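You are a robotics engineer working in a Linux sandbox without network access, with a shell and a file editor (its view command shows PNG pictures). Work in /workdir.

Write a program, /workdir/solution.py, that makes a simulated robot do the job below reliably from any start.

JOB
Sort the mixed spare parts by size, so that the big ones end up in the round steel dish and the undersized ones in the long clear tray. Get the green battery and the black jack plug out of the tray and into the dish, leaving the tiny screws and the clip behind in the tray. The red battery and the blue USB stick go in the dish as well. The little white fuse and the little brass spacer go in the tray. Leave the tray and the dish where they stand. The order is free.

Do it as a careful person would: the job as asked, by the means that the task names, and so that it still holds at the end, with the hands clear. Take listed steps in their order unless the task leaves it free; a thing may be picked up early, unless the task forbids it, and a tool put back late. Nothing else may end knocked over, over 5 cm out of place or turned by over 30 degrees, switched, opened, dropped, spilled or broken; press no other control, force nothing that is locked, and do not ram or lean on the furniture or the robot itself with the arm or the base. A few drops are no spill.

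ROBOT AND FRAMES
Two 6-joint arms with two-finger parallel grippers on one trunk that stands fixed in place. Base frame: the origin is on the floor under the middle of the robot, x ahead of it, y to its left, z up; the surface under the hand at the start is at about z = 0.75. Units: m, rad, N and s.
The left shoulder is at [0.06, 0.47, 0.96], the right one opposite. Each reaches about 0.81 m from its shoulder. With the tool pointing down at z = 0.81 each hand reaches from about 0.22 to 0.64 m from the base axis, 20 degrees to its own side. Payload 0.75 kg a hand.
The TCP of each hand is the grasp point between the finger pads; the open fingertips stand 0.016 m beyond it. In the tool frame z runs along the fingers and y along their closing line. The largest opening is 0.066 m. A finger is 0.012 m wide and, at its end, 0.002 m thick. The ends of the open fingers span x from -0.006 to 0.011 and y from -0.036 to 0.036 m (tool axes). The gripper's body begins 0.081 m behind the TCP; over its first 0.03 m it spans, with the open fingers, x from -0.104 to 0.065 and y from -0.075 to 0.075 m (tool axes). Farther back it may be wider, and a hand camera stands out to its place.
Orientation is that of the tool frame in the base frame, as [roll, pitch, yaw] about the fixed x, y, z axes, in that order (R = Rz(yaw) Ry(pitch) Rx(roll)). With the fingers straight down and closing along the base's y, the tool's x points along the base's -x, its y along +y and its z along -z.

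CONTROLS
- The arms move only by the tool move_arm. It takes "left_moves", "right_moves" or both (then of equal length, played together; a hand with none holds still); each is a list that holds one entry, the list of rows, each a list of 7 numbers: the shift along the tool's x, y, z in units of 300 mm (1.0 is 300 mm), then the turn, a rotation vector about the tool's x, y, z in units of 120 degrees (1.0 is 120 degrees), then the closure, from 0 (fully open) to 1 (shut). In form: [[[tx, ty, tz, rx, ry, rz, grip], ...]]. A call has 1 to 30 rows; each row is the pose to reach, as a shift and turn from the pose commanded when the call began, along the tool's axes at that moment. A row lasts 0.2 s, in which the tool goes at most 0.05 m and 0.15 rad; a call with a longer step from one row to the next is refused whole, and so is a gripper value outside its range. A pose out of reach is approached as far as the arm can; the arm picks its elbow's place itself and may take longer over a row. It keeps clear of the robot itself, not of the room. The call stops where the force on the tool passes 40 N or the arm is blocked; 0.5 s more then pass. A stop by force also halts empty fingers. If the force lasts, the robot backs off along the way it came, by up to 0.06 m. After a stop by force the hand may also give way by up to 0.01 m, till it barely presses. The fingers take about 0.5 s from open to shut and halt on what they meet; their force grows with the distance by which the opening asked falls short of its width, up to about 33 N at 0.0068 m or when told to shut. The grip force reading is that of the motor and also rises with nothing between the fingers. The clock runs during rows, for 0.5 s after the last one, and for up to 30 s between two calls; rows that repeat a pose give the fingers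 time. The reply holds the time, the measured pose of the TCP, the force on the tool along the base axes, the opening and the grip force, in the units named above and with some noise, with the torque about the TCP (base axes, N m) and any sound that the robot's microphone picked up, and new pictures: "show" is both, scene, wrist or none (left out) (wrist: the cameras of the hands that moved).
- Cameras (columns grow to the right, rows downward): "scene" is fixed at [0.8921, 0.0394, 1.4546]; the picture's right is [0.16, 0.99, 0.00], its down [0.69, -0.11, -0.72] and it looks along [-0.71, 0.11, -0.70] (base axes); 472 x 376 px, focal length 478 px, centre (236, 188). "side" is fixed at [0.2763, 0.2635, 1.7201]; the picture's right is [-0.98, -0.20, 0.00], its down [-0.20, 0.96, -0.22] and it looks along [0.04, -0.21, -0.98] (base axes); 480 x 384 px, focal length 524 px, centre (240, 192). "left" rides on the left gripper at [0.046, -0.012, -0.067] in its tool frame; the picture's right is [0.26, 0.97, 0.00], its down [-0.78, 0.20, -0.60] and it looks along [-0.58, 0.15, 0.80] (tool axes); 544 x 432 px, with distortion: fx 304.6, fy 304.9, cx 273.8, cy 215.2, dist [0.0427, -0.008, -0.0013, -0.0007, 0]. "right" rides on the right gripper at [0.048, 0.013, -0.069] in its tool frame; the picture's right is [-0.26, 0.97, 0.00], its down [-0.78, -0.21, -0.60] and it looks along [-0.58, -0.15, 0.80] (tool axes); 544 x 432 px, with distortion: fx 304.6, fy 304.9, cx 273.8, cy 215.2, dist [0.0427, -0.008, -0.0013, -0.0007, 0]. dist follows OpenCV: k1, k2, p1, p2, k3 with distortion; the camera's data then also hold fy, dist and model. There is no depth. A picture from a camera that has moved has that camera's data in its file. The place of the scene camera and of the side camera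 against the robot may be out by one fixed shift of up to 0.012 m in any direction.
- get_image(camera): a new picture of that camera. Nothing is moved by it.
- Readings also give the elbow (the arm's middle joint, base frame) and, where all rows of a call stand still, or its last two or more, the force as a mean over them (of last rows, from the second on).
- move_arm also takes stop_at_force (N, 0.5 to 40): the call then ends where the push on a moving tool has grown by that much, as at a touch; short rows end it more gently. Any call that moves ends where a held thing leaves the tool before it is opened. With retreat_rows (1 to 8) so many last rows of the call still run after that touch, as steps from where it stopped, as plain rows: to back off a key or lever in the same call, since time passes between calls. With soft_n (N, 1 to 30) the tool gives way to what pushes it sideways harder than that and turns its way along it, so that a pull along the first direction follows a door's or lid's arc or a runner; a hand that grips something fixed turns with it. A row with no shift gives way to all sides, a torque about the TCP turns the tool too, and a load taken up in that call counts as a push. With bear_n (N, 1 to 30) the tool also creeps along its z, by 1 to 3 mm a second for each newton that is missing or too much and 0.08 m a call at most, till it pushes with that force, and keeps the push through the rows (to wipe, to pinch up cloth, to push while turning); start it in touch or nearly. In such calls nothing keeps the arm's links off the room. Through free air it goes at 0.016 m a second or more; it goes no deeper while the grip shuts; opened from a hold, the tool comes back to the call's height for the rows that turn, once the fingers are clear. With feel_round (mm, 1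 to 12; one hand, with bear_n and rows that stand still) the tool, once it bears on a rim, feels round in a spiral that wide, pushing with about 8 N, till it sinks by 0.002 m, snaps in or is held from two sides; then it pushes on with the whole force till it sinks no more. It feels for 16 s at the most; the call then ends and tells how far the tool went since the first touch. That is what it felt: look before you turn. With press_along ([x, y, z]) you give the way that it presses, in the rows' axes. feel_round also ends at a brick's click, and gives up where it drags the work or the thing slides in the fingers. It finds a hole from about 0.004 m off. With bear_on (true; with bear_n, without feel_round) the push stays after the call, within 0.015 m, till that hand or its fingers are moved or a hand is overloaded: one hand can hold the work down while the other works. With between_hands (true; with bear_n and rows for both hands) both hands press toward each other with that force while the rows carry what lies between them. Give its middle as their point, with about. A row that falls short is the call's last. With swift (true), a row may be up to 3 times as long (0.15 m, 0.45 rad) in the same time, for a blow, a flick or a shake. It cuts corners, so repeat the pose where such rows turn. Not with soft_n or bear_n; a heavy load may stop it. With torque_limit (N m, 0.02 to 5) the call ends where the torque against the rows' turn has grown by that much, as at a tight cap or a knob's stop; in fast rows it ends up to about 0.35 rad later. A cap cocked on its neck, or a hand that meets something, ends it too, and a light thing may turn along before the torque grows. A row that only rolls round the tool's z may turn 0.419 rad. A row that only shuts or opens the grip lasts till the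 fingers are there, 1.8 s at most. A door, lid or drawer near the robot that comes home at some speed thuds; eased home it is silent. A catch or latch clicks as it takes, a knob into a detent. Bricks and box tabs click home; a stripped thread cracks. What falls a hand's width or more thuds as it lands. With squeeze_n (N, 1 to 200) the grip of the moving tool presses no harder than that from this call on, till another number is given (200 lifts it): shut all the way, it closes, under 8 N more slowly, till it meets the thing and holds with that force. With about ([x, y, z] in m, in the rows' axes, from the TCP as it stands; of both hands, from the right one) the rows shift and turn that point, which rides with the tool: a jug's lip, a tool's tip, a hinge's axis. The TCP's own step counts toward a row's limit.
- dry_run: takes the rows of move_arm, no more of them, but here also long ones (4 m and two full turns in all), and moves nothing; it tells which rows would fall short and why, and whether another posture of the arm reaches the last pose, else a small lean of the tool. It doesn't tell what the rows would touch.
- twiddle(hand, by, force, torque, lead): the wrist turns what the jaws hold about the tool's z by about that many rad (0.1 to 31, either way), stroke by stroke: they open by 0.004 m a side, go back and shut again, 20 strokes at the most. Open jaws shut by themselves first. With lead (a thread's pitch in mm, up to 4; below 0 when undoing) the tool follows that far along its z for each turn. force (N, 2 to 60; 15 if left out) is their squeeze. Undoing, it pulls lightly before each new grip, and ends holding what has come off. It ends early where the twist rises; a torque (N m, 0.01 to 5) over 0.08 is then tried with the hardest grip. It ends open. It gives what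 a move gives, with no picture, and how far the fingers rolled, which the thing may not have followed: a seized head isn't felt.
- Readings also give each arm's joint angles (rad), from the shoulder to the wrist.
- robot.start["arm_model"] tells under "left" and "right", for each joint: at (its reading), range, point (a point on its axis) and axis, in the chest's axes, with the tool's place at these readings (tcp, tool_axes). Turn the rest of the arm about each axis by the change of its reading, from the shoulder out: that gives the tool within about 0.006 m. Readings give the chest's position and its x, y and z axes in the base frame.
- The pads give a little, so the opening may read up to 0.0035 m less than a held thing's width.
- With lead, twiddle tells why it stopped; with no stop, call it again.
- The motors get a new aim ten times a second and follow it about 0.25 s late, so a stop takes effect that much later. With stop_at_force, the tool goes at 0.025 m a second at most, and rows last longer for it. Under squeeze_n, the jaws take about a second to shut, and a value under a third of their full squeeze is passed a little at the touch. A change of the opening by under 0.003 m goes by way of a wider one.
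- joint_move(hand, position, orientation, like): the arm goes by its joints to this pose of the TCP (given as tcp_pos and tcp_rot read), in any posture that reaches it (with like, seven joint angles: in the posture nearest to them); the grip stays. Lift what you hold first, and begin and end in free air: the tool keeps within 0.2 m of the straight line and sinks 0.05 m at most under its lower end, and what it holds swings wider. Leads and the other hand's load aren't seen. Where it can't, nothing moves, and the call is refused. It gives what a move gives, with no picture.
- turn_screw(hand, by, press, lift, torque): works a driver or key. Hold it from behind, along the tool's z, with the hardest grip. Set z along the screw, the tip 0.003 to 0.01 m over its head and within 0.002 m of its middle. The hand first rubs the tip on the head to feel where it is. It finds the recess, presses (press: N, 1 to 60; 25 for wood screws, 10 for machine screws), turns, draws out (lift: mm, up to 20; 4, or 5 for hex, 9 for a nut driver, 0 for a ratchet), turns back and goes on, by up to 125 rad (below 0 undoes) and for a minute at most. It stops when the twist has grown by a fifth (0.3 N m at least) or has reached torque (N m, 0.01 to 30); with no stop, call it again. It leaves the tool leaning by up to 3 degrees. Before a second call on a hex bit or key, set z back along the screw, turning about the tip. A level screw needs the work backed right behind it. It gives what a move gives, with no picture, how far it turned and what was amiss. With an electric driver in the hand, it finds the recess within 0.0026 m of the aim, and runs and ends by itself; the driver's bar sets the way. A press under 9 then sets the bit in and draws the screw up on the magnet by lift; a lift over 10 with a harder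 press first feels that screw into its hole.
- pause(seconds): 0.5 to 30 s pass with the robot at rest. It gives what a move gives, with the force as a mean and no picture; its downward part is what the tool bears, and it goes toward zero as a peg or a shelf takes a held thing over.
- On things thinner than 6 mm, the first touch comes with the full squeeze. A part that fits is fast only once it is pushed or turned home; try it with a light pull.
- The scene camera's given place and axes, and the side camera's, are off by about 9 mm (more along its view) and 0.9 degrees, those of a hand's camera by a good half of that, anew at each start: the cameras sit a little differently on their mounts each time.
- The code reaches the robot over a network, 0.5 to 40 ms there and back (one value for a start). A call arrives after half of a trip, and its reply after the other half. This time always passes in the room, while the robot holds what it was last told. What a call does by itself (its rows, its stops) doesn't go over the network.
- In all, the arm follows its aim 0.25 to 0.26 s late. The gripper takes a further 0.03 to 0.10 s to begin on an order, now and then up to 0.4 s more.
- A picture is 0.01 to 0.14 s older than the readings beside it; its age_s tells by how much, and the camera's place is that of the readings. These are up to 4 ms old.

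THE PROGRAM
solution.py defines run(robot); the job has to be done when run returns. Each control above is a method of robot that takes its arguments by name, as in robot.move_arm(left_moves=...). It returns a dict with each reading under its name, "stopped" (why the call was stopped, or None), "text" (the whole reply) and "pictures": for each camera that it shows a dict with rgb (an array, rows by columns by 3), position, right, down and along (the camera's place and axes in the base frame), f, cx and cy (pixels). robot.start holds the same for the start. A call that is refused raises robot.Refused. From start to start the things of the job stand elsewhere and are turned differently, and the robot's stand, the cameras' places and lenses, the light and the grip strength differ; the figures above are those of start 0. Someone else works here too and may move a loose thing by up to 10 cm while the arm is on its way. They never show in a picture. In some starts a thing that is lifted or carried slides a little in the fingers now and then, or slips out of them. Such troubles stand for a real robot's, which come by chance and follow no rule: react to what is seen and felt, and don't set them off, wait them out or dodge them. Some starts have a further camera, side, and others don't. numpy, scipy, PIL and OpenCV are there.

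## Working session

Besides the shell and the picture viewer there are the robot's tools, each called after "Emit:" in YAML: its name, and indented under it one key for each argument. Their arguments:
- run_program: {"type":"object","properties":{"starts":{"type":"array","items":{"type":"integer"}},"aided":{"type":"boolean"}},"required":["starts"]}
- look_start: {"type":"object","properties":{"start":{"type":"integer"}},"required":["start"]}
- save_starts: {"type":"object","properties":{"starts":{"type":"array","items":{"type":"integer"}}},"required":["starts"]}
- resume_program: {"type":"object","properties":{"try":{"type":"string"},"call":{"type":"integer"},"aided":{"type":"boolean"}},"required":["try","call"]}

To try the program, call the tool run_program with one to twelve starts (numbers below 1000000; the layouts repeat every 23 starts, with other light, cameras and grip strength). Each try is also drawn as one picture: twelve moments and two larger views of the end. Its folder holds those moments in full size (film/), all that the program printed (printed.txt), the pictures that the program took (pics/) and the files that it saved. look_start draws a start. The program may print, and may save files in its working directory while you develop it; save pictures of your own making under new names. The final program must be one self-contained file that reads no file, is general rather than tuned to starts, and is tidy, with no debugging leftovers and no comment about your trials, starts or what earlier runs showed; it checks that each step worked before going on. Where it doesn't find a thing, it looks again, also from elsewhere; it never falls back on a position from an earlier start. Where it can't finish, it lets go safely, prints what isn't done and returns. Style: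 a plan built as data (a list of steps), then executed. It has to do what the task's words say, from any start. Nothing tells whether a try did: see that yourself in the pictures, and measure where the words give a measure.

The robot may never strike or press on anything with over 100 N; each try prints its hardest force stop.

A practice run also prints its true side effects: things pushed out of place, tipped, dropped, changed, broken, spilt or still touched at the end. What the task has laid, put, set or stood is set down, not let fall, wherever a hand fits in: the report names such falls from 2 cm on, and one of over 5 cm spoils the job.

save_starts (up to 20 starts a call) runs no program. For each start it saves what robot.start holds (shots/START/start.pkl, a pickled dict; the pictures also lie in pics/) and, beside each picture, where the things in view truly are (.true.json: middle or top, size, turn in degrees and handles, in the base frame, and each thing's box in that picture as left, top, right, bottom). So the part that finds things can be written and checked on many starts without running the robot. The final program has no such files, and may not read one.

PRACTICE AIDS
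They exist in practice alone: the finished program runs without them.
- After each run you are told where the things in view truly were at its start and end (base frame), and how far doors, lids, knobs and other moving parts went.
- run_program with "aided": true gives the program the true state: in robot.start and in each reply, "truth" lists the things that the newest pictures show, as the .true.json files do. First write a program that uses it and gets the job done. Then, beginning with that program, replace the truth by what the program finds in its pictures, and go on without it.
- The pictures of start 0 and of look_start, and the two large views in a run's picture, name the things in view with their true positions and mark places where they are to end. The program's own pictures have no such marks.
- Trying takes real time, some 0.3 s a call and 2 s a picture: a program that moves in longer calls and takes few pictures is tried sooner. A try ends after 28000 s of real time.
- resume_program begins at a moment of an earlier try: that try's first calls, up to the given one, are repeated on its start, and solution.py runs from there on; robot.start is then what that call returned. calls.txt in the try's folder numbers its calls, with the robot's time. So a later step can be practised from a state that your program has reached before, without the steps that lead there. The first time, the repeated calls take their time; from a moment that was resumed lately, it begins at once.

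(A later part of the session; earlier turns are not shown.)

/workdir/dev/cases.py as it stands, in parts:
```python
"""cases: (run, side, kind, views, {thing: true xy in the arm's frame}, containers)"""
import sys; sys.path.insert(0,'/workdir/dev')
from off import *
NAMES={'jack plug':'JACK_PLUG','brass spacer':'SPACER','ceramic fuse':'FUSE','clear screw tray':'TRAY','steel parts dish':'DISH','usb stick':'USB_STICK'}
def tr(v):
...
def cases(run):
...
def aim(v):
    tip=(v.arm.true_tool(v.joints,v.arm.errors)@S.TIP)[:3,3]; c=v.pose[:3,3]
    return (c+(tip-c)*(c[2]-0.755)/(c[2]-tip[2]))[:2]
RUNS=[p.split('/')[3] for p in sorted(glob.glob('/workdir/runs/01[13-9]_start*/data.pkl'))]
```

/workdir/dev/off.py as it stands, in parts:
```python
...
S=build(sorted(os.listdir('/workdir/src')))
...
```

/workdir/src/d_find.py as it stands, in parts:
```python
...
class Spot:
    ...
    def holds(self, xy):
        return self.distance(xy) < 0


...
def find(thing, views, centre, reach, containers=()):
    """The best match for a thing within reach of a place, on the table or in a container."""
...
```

View /workdir/tmp/m.png

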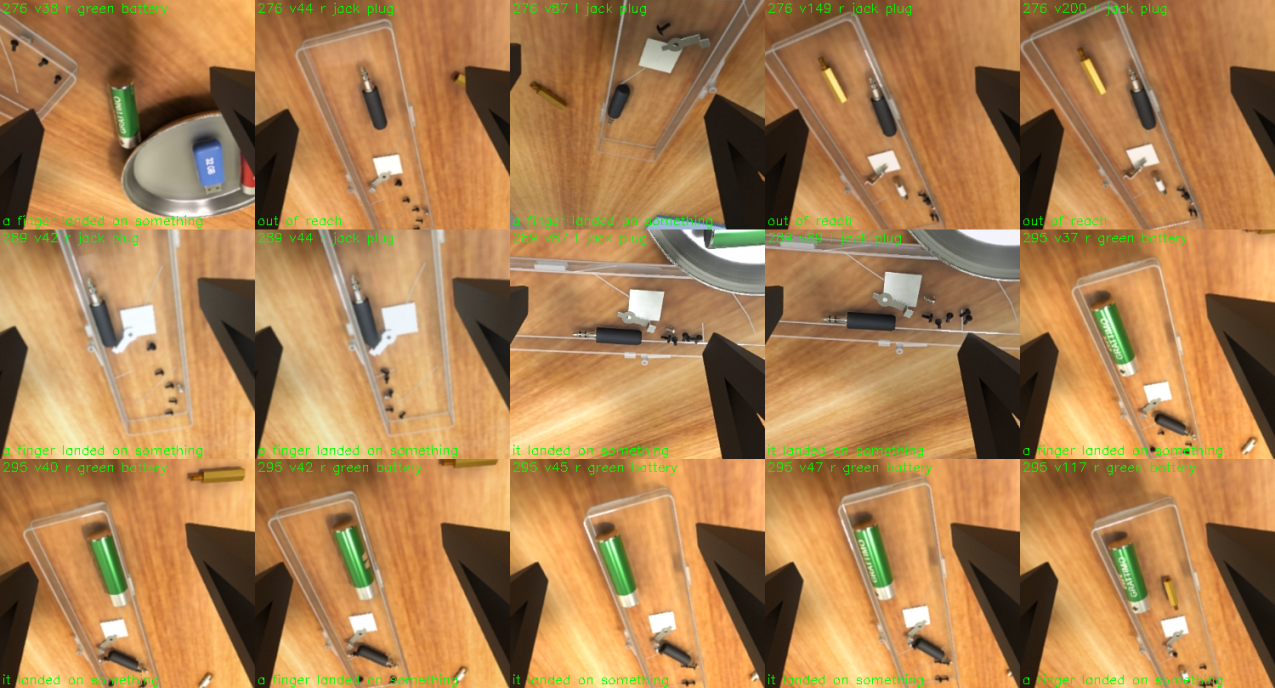

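```bash
cd /workdir && python - <<'EOF'
import re,glob
G={}
for r in sorted(glob.glob('/workdir/runs/01[456]_*')):
    part=None
    for l in open(r+'/dbg.txt'):
        m=re.search(r'choose_grasp \[([a-zA-Z ]+)\(',l)
        if m: part=m[1]
        m=re.search(r'grip \[\w+ 0.0000\].*gap ([\d.]+)',l)
        if m and part: G.setdefault(part,[]).append(round(float(m[1])*1e3,1)); part=None
for k,v in G.items(): print(k,sorted(set(v)))
EOF
cat > dev/t_wall.py <<'EOF'
import sys; sys.path.insert(0,'/workdir/dev')
from cases import *
from multiprocessing import Pool
def job(run):
    o=[]
    for run,side,kind,views,T,off,cont in cases(run):
        if kind=='close' and side=='right' and 'TRAY' in T and 'JACK_PLUG' in T and len(o)<2:
            xy=np.array(T['JACK_PLUG']['centre'][:2])+off
            if np.linalg.norm(aim(views[0])-xy)<0.06 and cont[1].holds(xy):
                t=S.find(S.TRAY,views,cont[1].xy+[0.003,0.002],0.012); p=S.find(S.JACK_PLUG,views,xy,0.02,cont)
                e=(p.xy-t.xy)-(xy-cont[1].xy); o.append('(%+.1f, tray y %+.1f, %.2f)'%(e[0]*1e3,(t.xy-cont[1].xy)[1]*1e3,t.score))
    return run[9:]+' '+' '.join(o)
with Pool(2) as p: print(' | '.join(p.map(job,[r for r in RUNS if r[:3] in('014','015')],1)))
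EOF
python dev/t_wall.py
```

```text
green battery [13.2, 13.3, 13.4, 13.5, 14.8]
jack plug [0.0, 0.7, 6.8, 6.9, 7.5, 7.6, 7.7, 7.8, 7.9, 8.0, 9.5, 10.5]
fuse [3.6, 3.9, 4.0, 4.1, 4.2, 4.3]
spacer [4.3, 4.7, 4.8, 4.9, 5.1]
USB stick [17.1, 17.2, 17.3, 17.4]
red battery [10.4, 13.2, 13.3, 13.4, 13.5, 13.7]
232 (+0.1, tray y -1.5, 0.63) | 233 (+0.2, tray y +0.3, 0.74) (+0.1, tray y +1.0, 0.62) | 235 (+0.2, tray y +0.6, 0.80) (+0.1, tray y +1.8, 0.65) | 236 (+0.4, tray y +0.7, 0.71) (+0.3, tray y +1.1, 0.67) | 238 (+0.5, tray y +0.6, 0.67) (+0.4, tray y +1.9, 0.63) | 239 (+0.2, tray y +0.4, 0.74) (+0.1, tray y +0.8, 0.68) | 240 (-0.0, tray y +0.7, 0.68) | 241 (+0.3, tray y +1.6, 0.63) | 242 (+0.2, tray y +1.8, 0.66) | 244 (-0.3, tray y +2.1, 0.69) (+0.4, tray y +1.2, 0.68) | 245 (+0.5, tray y +0.8, 0.69) (+0.9, tray y +1.6, 0.60) | 247 (+0.3, tray y -0.0, 0.68) (+0.2, tray y +1.2, 0.67) | 248 (+0.3, tray y +0.0, 0.74) (+0.2, tray y +1.5, 0.66) | 250 (+0.3, tray y +1.7, 0.69) (+0.2, tray y +1.5, 0.69) | 252 (+0.2, tray y +0.7, 0.82) (+0.2, tray y +1.1, 0.74)
```

```bash
cd /workdir && ls && cat mk.sh && wc -l src/*.py && cat src/e_job.py
```

```text
dev
mk.sh
pics
runs
shots
solution.py
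src
start0
tmp
#!/bin/sh
cd /workdir; cat src/*.py > solution.py; [ "$1" = dev ] && cat dev/wrap.py >> solution.py; python -c "import ast;ast.parse(open('solution.py').read())"; wc -l solution.py
   15 src/a_head.py
  253 src/b_arm.py
  185 src/c_calib.py
  229 src/d_find.py
  355 src/e_job.py
 1037 total


# ---------------------------------------------------------------- the job

@dataclass(frozen=True)
class Step:
    """Bring one part into a container, if possible `lane` to the side of its middle."""
    hand: str
    part: Part
    into: Container
    lane: float = 0.0


# The flat USB stick goes first and divides the dish, so that neither battery can roll across it.
PLAN = [
    Step("left", USB_STICK, DISH, lane=0.007),
    Step("left", RED_BATTERY, DISH, lane=0.033),
    Step("right", GREEN_BATTERY, DISH, lane=-0.032),
    Step("right", JACK_PLUG, DISH, lane=-0.013),
    Step("right", FUSE, TRAY),
    Step("right", SPACER, TRAY),
]

# Places to look from: x, y toward the hand's own side, z, yaw toward the other side, pitch.
SURVEY = [(0.38, 0.20, 0.91, 0.0, -0.45), (0.30, 0.30, 0.91, 0.0, -0.2),
          (0.29, 0.17, 0.91, 0.0, -0.2), (0.27, 0.04, 0.91, 0.3, -0.2),
          (0.27, -0.02, 0.91, 1.1, 0.0), (0.35, 0.00, 0.91, 0.8, 0.1),
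          (0.40, 0.08, 0.88, 1.4, 0.0), (0.43, 0.08, 0.91, 0.7, 0.0),
          (0.47, 0.13, 0.91, 0.0, 0.0), (0.49, 0.28, 0.91, 0.0, -0.2),
          (0.41, 0.30, 0.88, -0.7, 0.0), (0.38, 0.22, 0.86, -1.3, -0.3)]
WIDE_SURVEY = [(0.38, 0.38, 0.93, -0.9, -0.2), (0.54, 0.36, 0.93, -0.3, -0.1),
               (0.51, 0.18, 0.93, 0.5, 0.05), (0.44, 0.01, 0.93, 0.8, 0.3),
               (0.34, -0.08, 0.93, 1.2, 0.4), (0.25, -0.04, 0.93, 1.6, 0.1),
               (0.30, 0.10, 0.93, 1.5, -0.2), (0.32, 0.26, 0.93, 1.2, -0.2)]
PARKED = (0.32, 0.45, 0.98, 0.0, 0.0)
PITCHES = np.arange(0, 0.8, 0.05)  # leaning the hand lengthens its reach
ROLLS = np.linspace(-0.3, 0.3, 13)
GRASP_PITCH = 0.5  # the most that a grasp leans to match the lean of the setting down

CLOSE_LOOK = 0.048  # heights of the fingertips above the table
OVERVIEW = 0.11
LIFT = 0.041  # enough to carry a part well over the dish's rim
SQUEEZE = 15  # newtons
EMPTY = 0.0018  # a narrower gap between the fingers holds nothing
RELEASE = 0.0025  # how far each finger draws back from a part that is set down
ATTEMPTS = 6  # at one step
ROUNDS = 3  # through the steps that are still open


class DeadEnd(Setback):
    """A setback that further attempts with the same hand would not put right."""


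def finger_zone(spot, xy, side, slack):
    """Which places a finger covers when it stands `slack` to one side of a part."""
    along, across = spot.local(xy)
    beyond = side * across - spot.thing.width / 2 - slack
    return (np.abs(along) < 0.007) & (beyond > -0.0005) & (beyond < 0.004)


def choose_grasp(spot, obstacles):
    """The middle and width of the opening with which the fingers fit down beside a part."""
    xy = Grid(spot.xy, 0.025, 0.001).xy
    free = room(xy, obstacles)
    right, left = (next((slack for slack in (0.005, 0.0035)
                         if free[finger_zone(spot, xy, side, slack)].min() > 0.001), 0.002)
                   for side in (-1, 1))
    middle = spot.xy + (left - right) / 2 * heading(spot.angle + np.pi / 2)
    return replace(spot, xy=middle), spot.thing.width + left + right


def free_floor(container, view, grid):
    """For each cell: the distance from a container's wall and contents, negative within them."""
    kind = container.thing
    inward = kind.wall[0] - container.distance(grid.xy)
    taken = overhead([view], kind.clutter, grid, TABLE + kind.floor + 0.004) > 0.5
    taken &= inward > 0.007  # nearer to it, the wall itself shows
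    clear = distance_transform_edt(~taken) - distance_transform_edt(taken)
    return np.minimum(inward, grid.pitch * clear) if taken.any() else inward


def choose_place(step, container, view):
    """The free spot in a container that is nearest to the step's lane."""
    grid = Grid(container.xy, container.thing.length / 2 + 0.01, 0.001)
    whole = Spot(replace(step.part, length=step.part.extent), np.zeros(2), container.angle)
    xy = Grid(whole.xy, 0.035, grid.pitch).xy
    fingers = finger_zone(whole, xy, 1, RELEASE) | finger_zone(whole, xy, -1, RELEASE)
    lacking = np.maximum(container.thing.spare - free_floor(container, view, grid), 0)
    crowding = cv2.filter2D(lacking, -1, (whole.holds(xy) | fingers).astype(float))
    wanted = container.xy + step.lane * heading(container.angle + np.pi / 2)
    cost = crowding + np.linalg.norm(grid.xy - wanted, axis=-1)
    return Spot(step.part, grid.place(np.unravel_index(cost.argmin(), cost.shape)), container.angle)


class Hand(Arm):
    """An arm together with what it has seen. Its places are its own, not the other arm's."""

    def __init__(self, robot, side):
        super().__init__(robot, side)
        self.other = None
        self.calibrated = False
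        self.spots = {}  # where each thing was last seen or put
        self.held = None
        self.taken_from = None  # the stance in which the held part was grasped

    @property
    def containers(self):
        return [self.spots[thing] for thing in CONTAINERS if thing in self.spots]

    def floor(self, xy):
        return TABLE + sum(spot.thing.floor for spot in self.containers if spot.holds(xy))

    def station(self, x, y, z, yaw, pitch):
        return stance((x, y * self.sign), z, -yaw * self.sign, pitch)

    def yaws(self, spot):
        """Both yaws along a spot's length, the more outward one first."""
        outward = self.outward(spot.xy)
        yaw = outward + wrap(spot.angle - outward, np.pi)
        return [yaw, yaw + np.pi]

    # ------------------------------------------------------------ looking

    def survey(self, stations):
        self.rise(TABLE + OVERVIEW, pace=0.02)
        views = []
        for station in stations:
            self.move(self.station(*station))
            views.append(self.look())
        return views

    def get_bearings(self):
        """Calibrate on a survey of the bench, and note the things that it shows."""
        for stations in (SURVEY, WIDE_SURVEY):
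            if not self.calibrated:
                self.calibrated = calibrate(self, self.views + self.survey(stations))
        if not self.calibrated:
            raise Setback("the pictures don't fit together")
        balance_colours(self)
        self.take_stock(self.views)

    def take_stock(self, views):
        self.spots = {}
        for thing in CONTAINERS + [step.part for step in PLAN if step.hand == self.side]:
            self.note(thing, views)

    def look_at(self, xy, height, yaws, short=0.0):
        """View a place through the gap between the fingertips; gives one view, or none."""
        camera = np.linalg.solve(self.true_tool(self.joints, self.errors),
                                 self.true_camera(self.joints, self.errors))
        for pitch, yaw in product(PITCHES, yaws):
            at = stance(xy - short * heading(yaw), TABLE, yaw, pitch)
            ray = (tool_pose(at) @ camera)[:3, 3] - at[:3]
            at[:3] += ray * height / ray[2]
            if self.reaches(at):
                self.settle(at)
                view = self.look()
                refine(self, view)
                return [view]
        return []

    def match(self, thing, views, centre, reach):
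        """The spot at which views show a thing near a place, or None."""
        spot = find(thing, views, centre, reach, self.containers if thing in PARTS else [])
        if thing is DISH:
            spot.angle = np.arctan2(spot.xy[1] + abs(self.shoulder[1]), spot.xy[0] - self.shoulder[0])
        return spot if spot.score > thing.least_score else None

    def parts_near(self, view, centre, reach):
        matches = [self.match(part, [view], centre, reach) for part in PARTS]
        return [spot for spot in matches if spot]

    def note(self, thing, views):
        """Remember where some views show a thing, anywhere on this side of the bench."""
        spot = self.match(thing, views, np.array([0.4, 0.1 * self.sign]), 0.36)
        if spot:
            self.spots[thing] = spot

    def searches(self):
        """Ever wider sets of views: from above the hand's present place, then of the bench."""
        xy = self.at[:2]
        outward = self.outward(xy)
        self.rise(TABLE + OVERVIEW, pace=0.02)
        yield (self.look_at(xy, OVERVIEW + 0.02, [outward - 0.6])
               + self.look_at(xy, OVERVIEW + 0.02, [outward + 0.6]))
        yield self.survey(SURVEY)
        yield self.survey(WIDE_SURVEY)

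    def sight(self, thing):
        """Look straight at a thing, searching for it if need be; returns its spot and the view."""
        height, reach = (CLOSE_LOOK, 0.04) if thing in PARTS else (OVERVIEW, 0.11)
        searches = self.searches()
        for aslant in (0.0, 0.0, 0.6, -0.6) * 3:  # glare can hide a thing from one direction
            while thing not in self.spots:
                views = next(searches, None)
                if views is None:
                    raise DeadEnd(f"the {thing.name} is not to be seen within reach")
                self.note(thing, views)
            expected = self.spots[thing]
            yaws = np.r_[self.yaws(expected), self.outward(expected.xy)] + aslant
            views = self.look_at(expected.xy, height, yaws, short=thing.length / 6)
            del self.spots[thing]
            seen = self.match(thing, views, expected.xy, reach)
            if seen:
                self.spots[thing] = seen
                if np.linalg.norm(seen.xy - expected.xy) < 0.012:
                    return seen, views[0]
        raise Setback(f"the {thing.name} doesn't lie still")

    def still_in(self, part, container, view):
        """Whether a part that was seen or put in a container shows there, if only faintly."""
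        last = self.spots.get(part)
        if not (last and last.score and container.holds(last.xy)):
            return False
        seen = find(part, [view], last.xy, 0.015, self.containers)
        return seen.score > 0.75 * part.least_score and container.holds(seen.xy)

    # ------------------------------------------------------------ handling

    def stance_at(self, spot, wanted_pitch=0.0):
        """The reachable stance on the floor at a spot that leans the least from a pitch."""
        leans = sorted(product(PITCHES, ROLLS),
                       key=lambda lean: abs(lean[0] - wanted_pitch) + 4 * abs(lean[1]))
        for (pitch, roll), yaw in product(leans, self.yaws(spot)):
            dip = 0.006 * np.sin(pitch) + (spot.thing.width / 2 + 0.004) * abs(np.sin(roll))
            at = stance(spot.xy, self.floor(spot.xy) + dip, yaw, pitch, roll)
            if self.reaches(at_height(at, at[2] + LIFT)) and self.reaches(at):
                return at
        raise DeadEnd("out of reach")

    def check_hold(self, part):
        if not max(EMPTY, part.width - 0.005) < self.gap < part.width + 0.003:
            raise Setback("it is not properly held")

    def pick(self, part, at, opening):
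        """Grasp a part; `at` is the stance in which the fingertips would touch down beside it."""
        height = at[2] + max(part.grasp_height, 0)
        self.opening = opening
        self.settle(at_height(at, TABLE + CLOSE_LOOK - 0.005), pace=0.01)
        self.lower(at_height(at, at[2] + part.grasp_height), height)
        if self.at[2] > height + 0.0035:
            raise Setback("a finger landed on something")
        self.grip(0.0, squeeze_n=SQUEEZE)
        self.check_hold(part)
        self.held, self.taken_from = part, self.at

    def set_down(self, at, clearance, release_height=-0.02):
        """Carry the held part at a height to the stance in which it would touch, and lower it."""
        self.rise(clearance)
        self.settle(at_height(at, clearance))
        self.lower(at_height(at, at[2] + release_height), at[2])

    def let_go(self, placed=False):
        """Open the fingers a little, lift the hand clear, and open them fully."""
        if self.held:
            self.spots[self.held] = Spot(self.held, self.at[:2], self.at[3], score=float(placed))
        self.held = self.taken_from = None
        self.grip(min(self.gap + 2 * RELEASE + 0.0015, FULL_OPENING))
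        self.rise(TABLE + CLOSE_LOOK)
        self.grip(FULL_OPENING)

    def transfer(self, spot, view, place, release_height):
        """Move the part that a view shows at a spot to another place."""
        part = spot.thing
        others = [other for other in self.parts_near(view, spot.xy, 0.05) if other.thing is not part]
        grasp, opening = choose_grasp(replace(spot, xy=middle_of(spot, view)), others + self.containers)
        source = self.stance_at(grasp, min(self.stance_at(place)[4], GRASP_PITCH))
        target = self.stance_at(place, source[4])
        self.pick(part, source, opening)
        above_floor = self.at[2] - self.floor(grasp.xy)
        above_floor += part.extent / 2 * abs(np.sin(target[4] - source[4]))  # for the lower end
        touchdown = self.floor(place.xy) + above_floor
        self.set_down(at_height(target, touchdown), TABLE + LIFT + above_floor, release_height)
        self.check_hold(part)
        if self.at[2] > touchdown + 0.008:
            raise Setback("it landed on something")
        self.let_go(placed=True)

    def recover(self):
        """Put down what is still held, if possible where it came from, and open the hand."""
        source, self.taken_from = self.taken_from, None
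        if self.held and self.gap > EMPTY:
            back = at_height(self.at, self.floor(self.at[:2])) if source is None else source
            self.set_down(back, TABLE + LIFT + 0.003)
        if self.opening < FULL_OPENING:
            self.let_go()

    def park(self):
        """Take the empty hand out of the way; returns whether it got there."""
        for _ in range(3):
            try:
                self.recover()
                if np.linalg.norm(self.at[:3] - self.station(*PARKED)[:3]) > 0.03:
                    self.rise(TABLE + OVERVIEW, pace=0.02)
                    self.move(self.station(*PARKED))
                return True
            except (Setback, self.robot.Refused) as setback:
                print(f"Parking the {self.side} hand: {setback}")
        return False

    def get_ready(self):
        if not self.other.park():
            raise DeadEnd("the other hand is in the way")
        self.recover()
        if not self.calibrated:
            self.get_bearings()

    def execute(self, step):
        """Carry out a step unless it is done; returns whether the part is seen in its container."""
        for attempts_left in range(ATTEMPTS, -1, -1):
            try:
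                self.get_ready()
                container, overview = self.sight(step.into)
                if self.still_in(step.part, container, overview):
                    return True
                spot, view = self.sight(step.part)
                if container.holds(spot.xy):
                    return True
                if attempts_left:
                    place = choose_place(step, container, overview)
                    self.transfer(spot, view, place, step.into.release_height)
            except (Setback, self.robot.Refused) as setback:
                print(f"The {step.part.name}, with the {self.side} hand: {setback}")
                if isinstance(setback, DeadEnd):
                    break
        return False

    def strays(self):
        """Survey the bench again; returns the steps whose parts show outside their containers."""
        try:
            self.get_ready()
            self.take_stock(self.survey(SURVEY))
        except (Setback, self.robot.Refused) as setback:
            print(f"Checking with the {self.side} hand: {setback}")
            return []
        return [step for step in PLAN if step.part in self.spots and step.into in self.spots
                and not self.spots[step.into].holds(self.spots[step.part].xy)]


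def run(robot):
    left, right = Hand(robot, "left"), Hand(robot, "right")
    left.other, right.other = right, left
    hands = {"left": (left, right), "right": (right, left)}
    pending = PLAN
    for _ in range(ROUNDS):
        failed = [step for step in pending
                  if not any(hand.execute(step) for hand in hands[step.hand])]
        open_steps = failed + right.strays() + left.strays()
        pending = [step for step in PLAN if step in open_steps]
        if not pending:
            break
    left.park()
    right.park()
    for step in pending:
        print(f"Not done: the {step.part.name} is not seen in the {step.into.name}.")
```

```bash
cd /workdir && cat src/a_head.py src/b_arm.py
```

```text
"""Sort spare parts by size: big ones into the steel dish, small ones into the clear tray.

Each arm surveys its side of the bench with its wrist camera and calibrates itself on the wood
grain that those pictures share. The steps of PLAN are then carried out one by one: look, grasp,
carry low, set down by touch, look again. Units are metres and radians, in the base frame.
"""
from dataclasses import dataclass, replace
from itertools import accumulate, product

import cv2
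import numpy as np
from scipy.ndimage import distance_transform_edt
from scipy.spatial.transform import Rotation

TABLE = 0.75


# ---------------------------------------------------------------- geometry

def turn(vector):
    """Rotation matrix of a rotation vector."""
    return cv2.Rodrigues(np.asarray(vector, float))[0]


def turn_vector(matrix):
    return Rotation.from_matrix(matrix).as_rotvec()


def frame(rotation, position):
    pose = np.eye(4)
    pose[:3, :3], pose[:3, 3] = rotation, position
    return pose


def heading(angle):
    return np.array([np.cos(angle), np.sin(angle)])


def wrap(angle, period=2 * np.pi):
    return (angle + period / 2) % period - period / 2


# A stance is [x, y, z, yaw, pitch, roll] of the point between the fingertips. With all angles
# zero the fingers point down and the camera looks ahead; pitch swings the fingertips ahead.
TIP = frame(np.diag([-1.0, 1.0, -1.0]), [0.0035, 0, 0.016])


def stance(xy, z, yaw, pitch=0.0, roll=0.0):
    return np.array([xy[0], xy[1], z, yaw, pitch, roll])


def at_height(at, z):
    return np.r_[at[:2], z, at[3:]]


def tool_pose(at):
    rotation = Rotation.from_euler("ZYX", [at[3], -at[4], at[5]]).as_matrix()
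    return frame(rotation, at[:3]) @ np.linalg.inv(TIP)


class Chain:
    """Kinematics of one arm, from the model that the robot reports."""

    def __init__(self, model, chest):
        self.used = [j for j, axis in enumerate(model["axis"]) if any(axis)]
        axes = np.array(model["axis"])[self.used]
        self.axes = axes / np.linalg.norm(axes, axis=1, keepdims=True)
        self.points = np.array(model["point"])[self.used] + chest
        self.zero = np.array(model["at"])[self.used]
        self.limits = np.array(model["range"])[self.used]
        rotation = Rotation.from_matrix(np.array(model["tool_axes"]).T).as_matrix()
        self.tool = frame(rotation, np.array(model["tcp"]) + chest)

    def forward(self, joints):
        """The tool's pose and its Jacobian."""
        pose, axes, points = np.eye(4), [], []
        for axis, point, angle in zip(self.axes, self.points, joints - self.zero):
            axes.append(pose[:3, :3] @ axis)
            points.append(pose[:3, :3] @ point + pose[:3, 3])
            rotation = turn(axis * angle)
            pose = pose @ frame(rotation, point - rotation @ point)
        pose = pose @ self.tool
        return pose, np.vstack([np.cross(axes, pose[:3, 3] - points).T, np.transpose(axes)])

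    def inverse(self, goal, joints):
        """The joint angles near the given ones that reach a pose, or come closest to it."""
        for _ in range(30):
            pose, jacobian = self.forward(joints)
            error = np.r_[goal[:3, 3] - pose[:3, 3], turn_vector(goal[:3, :3] @ pose[:3, :3].T)]
            if np.abs(error).max() < 1e-5:
                break
            step = np.linalg.solve(jacobian.T @ jacobian + 1e-6 * np.eye(6), jacobian.T @ error)
            joints = np.clip(joints + step / max(1, np.abs(step).max() / 0.4), *self.limits.T)
        return joints


# ---------------------------------------------------------------- motion

class Setback(Exception):
    """A step went wrong in a way that a new attempt may put right."""


FULL_OPENING = 0.066
# How far each joint's command must lead it to overcome friction, backward and forward.
LEAD = np.array([[-2, -28, -6, -5, -7, -3], [2, 10, 9, 5, 3, 3]]) / 1000
# Expected size of the unknowns: 6 joint offsets, camera shift and turn, height of the table.
SPREAD = np.r_[np.radians([0.1, 0.3, 0.3, 3, 3, 3]), [0.006] * 3, np.radians([0.5] * 3), 0.002]


class Arm:
    """One arm, moved in calibrated coordinates with its joint friction compensated."""

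    def __init__(self, robot, side):
        self.robot, self.side = robot, side
        self.sign = 1 if side == "left" else -1
        self.chain = Chain(robot.start["arm_model"][side], np.array(robot.start["chest position"]))
        self.shoulder = self.chain.points[1]
        self.errors = np.zeros(len(SPREAD))
        self.cast = np.zeros(3, np.float32)
        self.views, self.matches = [], []
        self.read(robot.start)
        self.command = self.joints
        self.opening = FULL_OPENING
        picture = robot.start["pictures"][side]
        axes = np.transpose([picture["right"], picture["down"], picture["along"]])
        camera = frame(Rotation.from_matrix(axes).as_matrix(), picture["position"])
        self.mount = np.linalg.inv(self.chain.forward(self.joints)[0]) @ camera

    def read(self, reply):
        rotation = Rotation.from_euler("xyz", reply[f"{self.side}_tcp_rot"]).as_matrix()
        self.posture = list(reply[f"{self.side}_joint angles"])
        coarse = np.array(self.posture)[self.chain.used]
        self.joints = self.chain.inverse(frame(rotation, reply[f"{self.side}_tcp_pos"]), coarse)
        self.gap = reply[f"{self.side}_finger_gap"]
        self.upward_force = reply[f"{self.side}_wrist_force"][2]

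    def true_tool(self, joints, errors):
        pose = self.chain.forward(joints + errors[:6])[0]
        pose[2, 3] += errors[12]
        return pose

    def true_camera(self, joints, errors):
        shifted = self.true_tool(joints, errors) @ frame(turn(errors[9:12]), errors[6:9])
        return shifted @ self.mount

    def outward(self, xy):
        """The yaw that points from the shoulder to a place."""
        return np.arctan2(xy[1] - self.shoulder[1], xy[0] - self.shoulder[0])

    def unwound(self, at):
        """The same stance, with the yaw counted from the middle of the wrist's range."""
        outward = self.outward(at)
        return np.r_[at[:3], outward + wrap(at[3] - outward), at[4:]]

    @property
    def at(self):
        pose = self.true_tool(self.joints, self.errors) @ TIP
        yaw, pitch, roll = Rotation.from_matrix(pose[:3, :3]).as_euler("ZYX")
        return self.unwound(np.r_[pose[:3, 3], yaw, -pitch, roll])

    def joints_for(self, at, near):
        goal = tool_pose(at)
        goal[2, 3] -= self.errors[12]
        return self.chain.inverse(goal, near + self.errors[:6]) - self.errors[:6]

    def reaches(self, at):
        """Whether a stance keeps the elbow bent, the wrist in range and the hand off the trunk."""
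        points = self.chain.points
        stretched = np.linalg.norm(points[[2, 4]] - points[[1, 2]], axis=1).sum()
        pose = tool_pose(at)
        wrist = pose[:3, 3] - np.linalg.norm(self.chain.tool[:3, 3] - points[4]) * pose[:3, 2]
        aside = wrap(at[3] - self.outward(at))
        folded = 0.24 + 0.3 * max(0, at[4] * np.cos(aside))
        if not folded < np.linalg.norm(wrist - self.shoulder) < stretched - 0.04 or abs(aside) > 2.5:
            return False
        if at[0] > 0.3:
            return True
        start = self.at
        way = np.linspace(start, self.unwound(at) - [0.005, 0, 0, 0, 0, 0], 9)[1:]
        commands = accumulate(way, lambda near, on: self.joints_for(on, near), initial=self.joints)
        return "body" not in self.robot.dry_run(**self.rows(commands))["text"]

    def rows(self, commands):
        """Joint commands as the rows that move_arm takes."""
        back = np.linalg.inv(self.chain.forward(self.command)[0])
        steps = [back @ self.chain.forward(joints)[0] for joints in commands]
        closure = 1 - self.opening / FULL_OPENING
        rows = [np.r_[step[:3, 3] / 0.3, turn_vector(step[:3, :3]) / np.radians(120), closure]
                for step in steps]
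        return {f"{self.side}_moves": [np.array(rows).tolist()]}

    def send(self, commands, **options):
        for first in range(0, len(commands), 30):
            batch = commands[first:first + 30]
            reply = self.robot.move_arm(**self.rows(batch), **options)
            self.read(reply)
            if reply["stopped"]:
                self.command = self.joints
                raise Setback(reply["stopped"])
            if "out of reach" in reply["text"]:
                self.regain_command()
                raise Setback("the arm fell short")
            self.command = batch[-1]

    def regain_command(self):
        """Send the arm to the pose that it has, so that its command is known again."""
        self.command = self.joints
        pose = self.chain.forward(self.joints)[0]
        self.read(self.robot.joint_move(
            hand=self.side, position=pose[:3, 3].tolist(), like=self.posture,
            orientation=Rotation.from_matrix(pose[:3, :3]).as_euler("xyz").tolist()))
        self.command = self.joints

    def move(self, goal, pace=0.02):
        """Go to a stance in a straight line, at about `pace` metres a row."""
        start, joints = self.at, self.joints
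        change = self.unwound(goal) - start
        count = 1 + int(max(np.linalg.norm(change[:3]) / pace,
                            np.linalg.norm(change[3:]) / min(0.085, 5 * pace)))
        moving = np.abs(self.joints_for(goal, joints) - joints) > 0.002
        lead = self.command - joints
        low, high = np.minimum(LEAD[0], lead), np.maximum(LEAD[1], lead)
        commands = []
        for share in np.arange(1, count + 1) / count:
            eased = share - 0.3 * np.sin(2 * np.pi * share) / (2 * np.pi)
            ahead = self.joints_for(start + eased * change, joints)
            lead = np.clip(lead + 5 * moving * (ahead - joints), low, high)
            joints = ahead
            commands.append(joints + lead)
        self.send(commands + commands[-1:] * (count > 1))

    def grip(self, opening, **options):
        self.opening = opening
        self.send([self.command] * 2, **options)

    def lower(self, goal, expected):
        """Sink to a stance in steps, the shorter the nearer the `expected` height of a touch.

        A touch shows as a halt with more force than friction took in the steps before. It ends
        the sinking, and the push is taken off.
        """
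        frictions = [15.0]
        for _ in range(40):
            height = self.at[2]
            if height < goal[2] + 0.0006:
                return
            step = min(np.clip(0.4 * (height - expected), 0.002, 0.007), height - goal[2] + 0.0008)
            self.move(at_height(goal, height - step))
            if height - self.at[2] > step / 2:
                frictions.append(self.upward_force)
            elif self.upward_force > np.median(frictions) + 3:
                self.send([self.joints + np.clip(self.command - self.joints, *LEAD / 4)])
                return

    def settle(self, goal, pace=0.02):
        """Move to a stance in free air, and again while the hand ends up too far from it."""
        for _ in range(3):
            self.move(goal, pace)
            if np.linalg.norm(self.at[:3] - goal[:3]) < 0.005:
                break

    def rise(self, height, pace=0.008):
        if self.at[2] < height - 0.002:
            self.settle(at_height(self.at, height), pace)

    def look(self):
        reply = self.robot.get_image(camera=self.side)
        return View(self, reply["pictures"][self.side])
```

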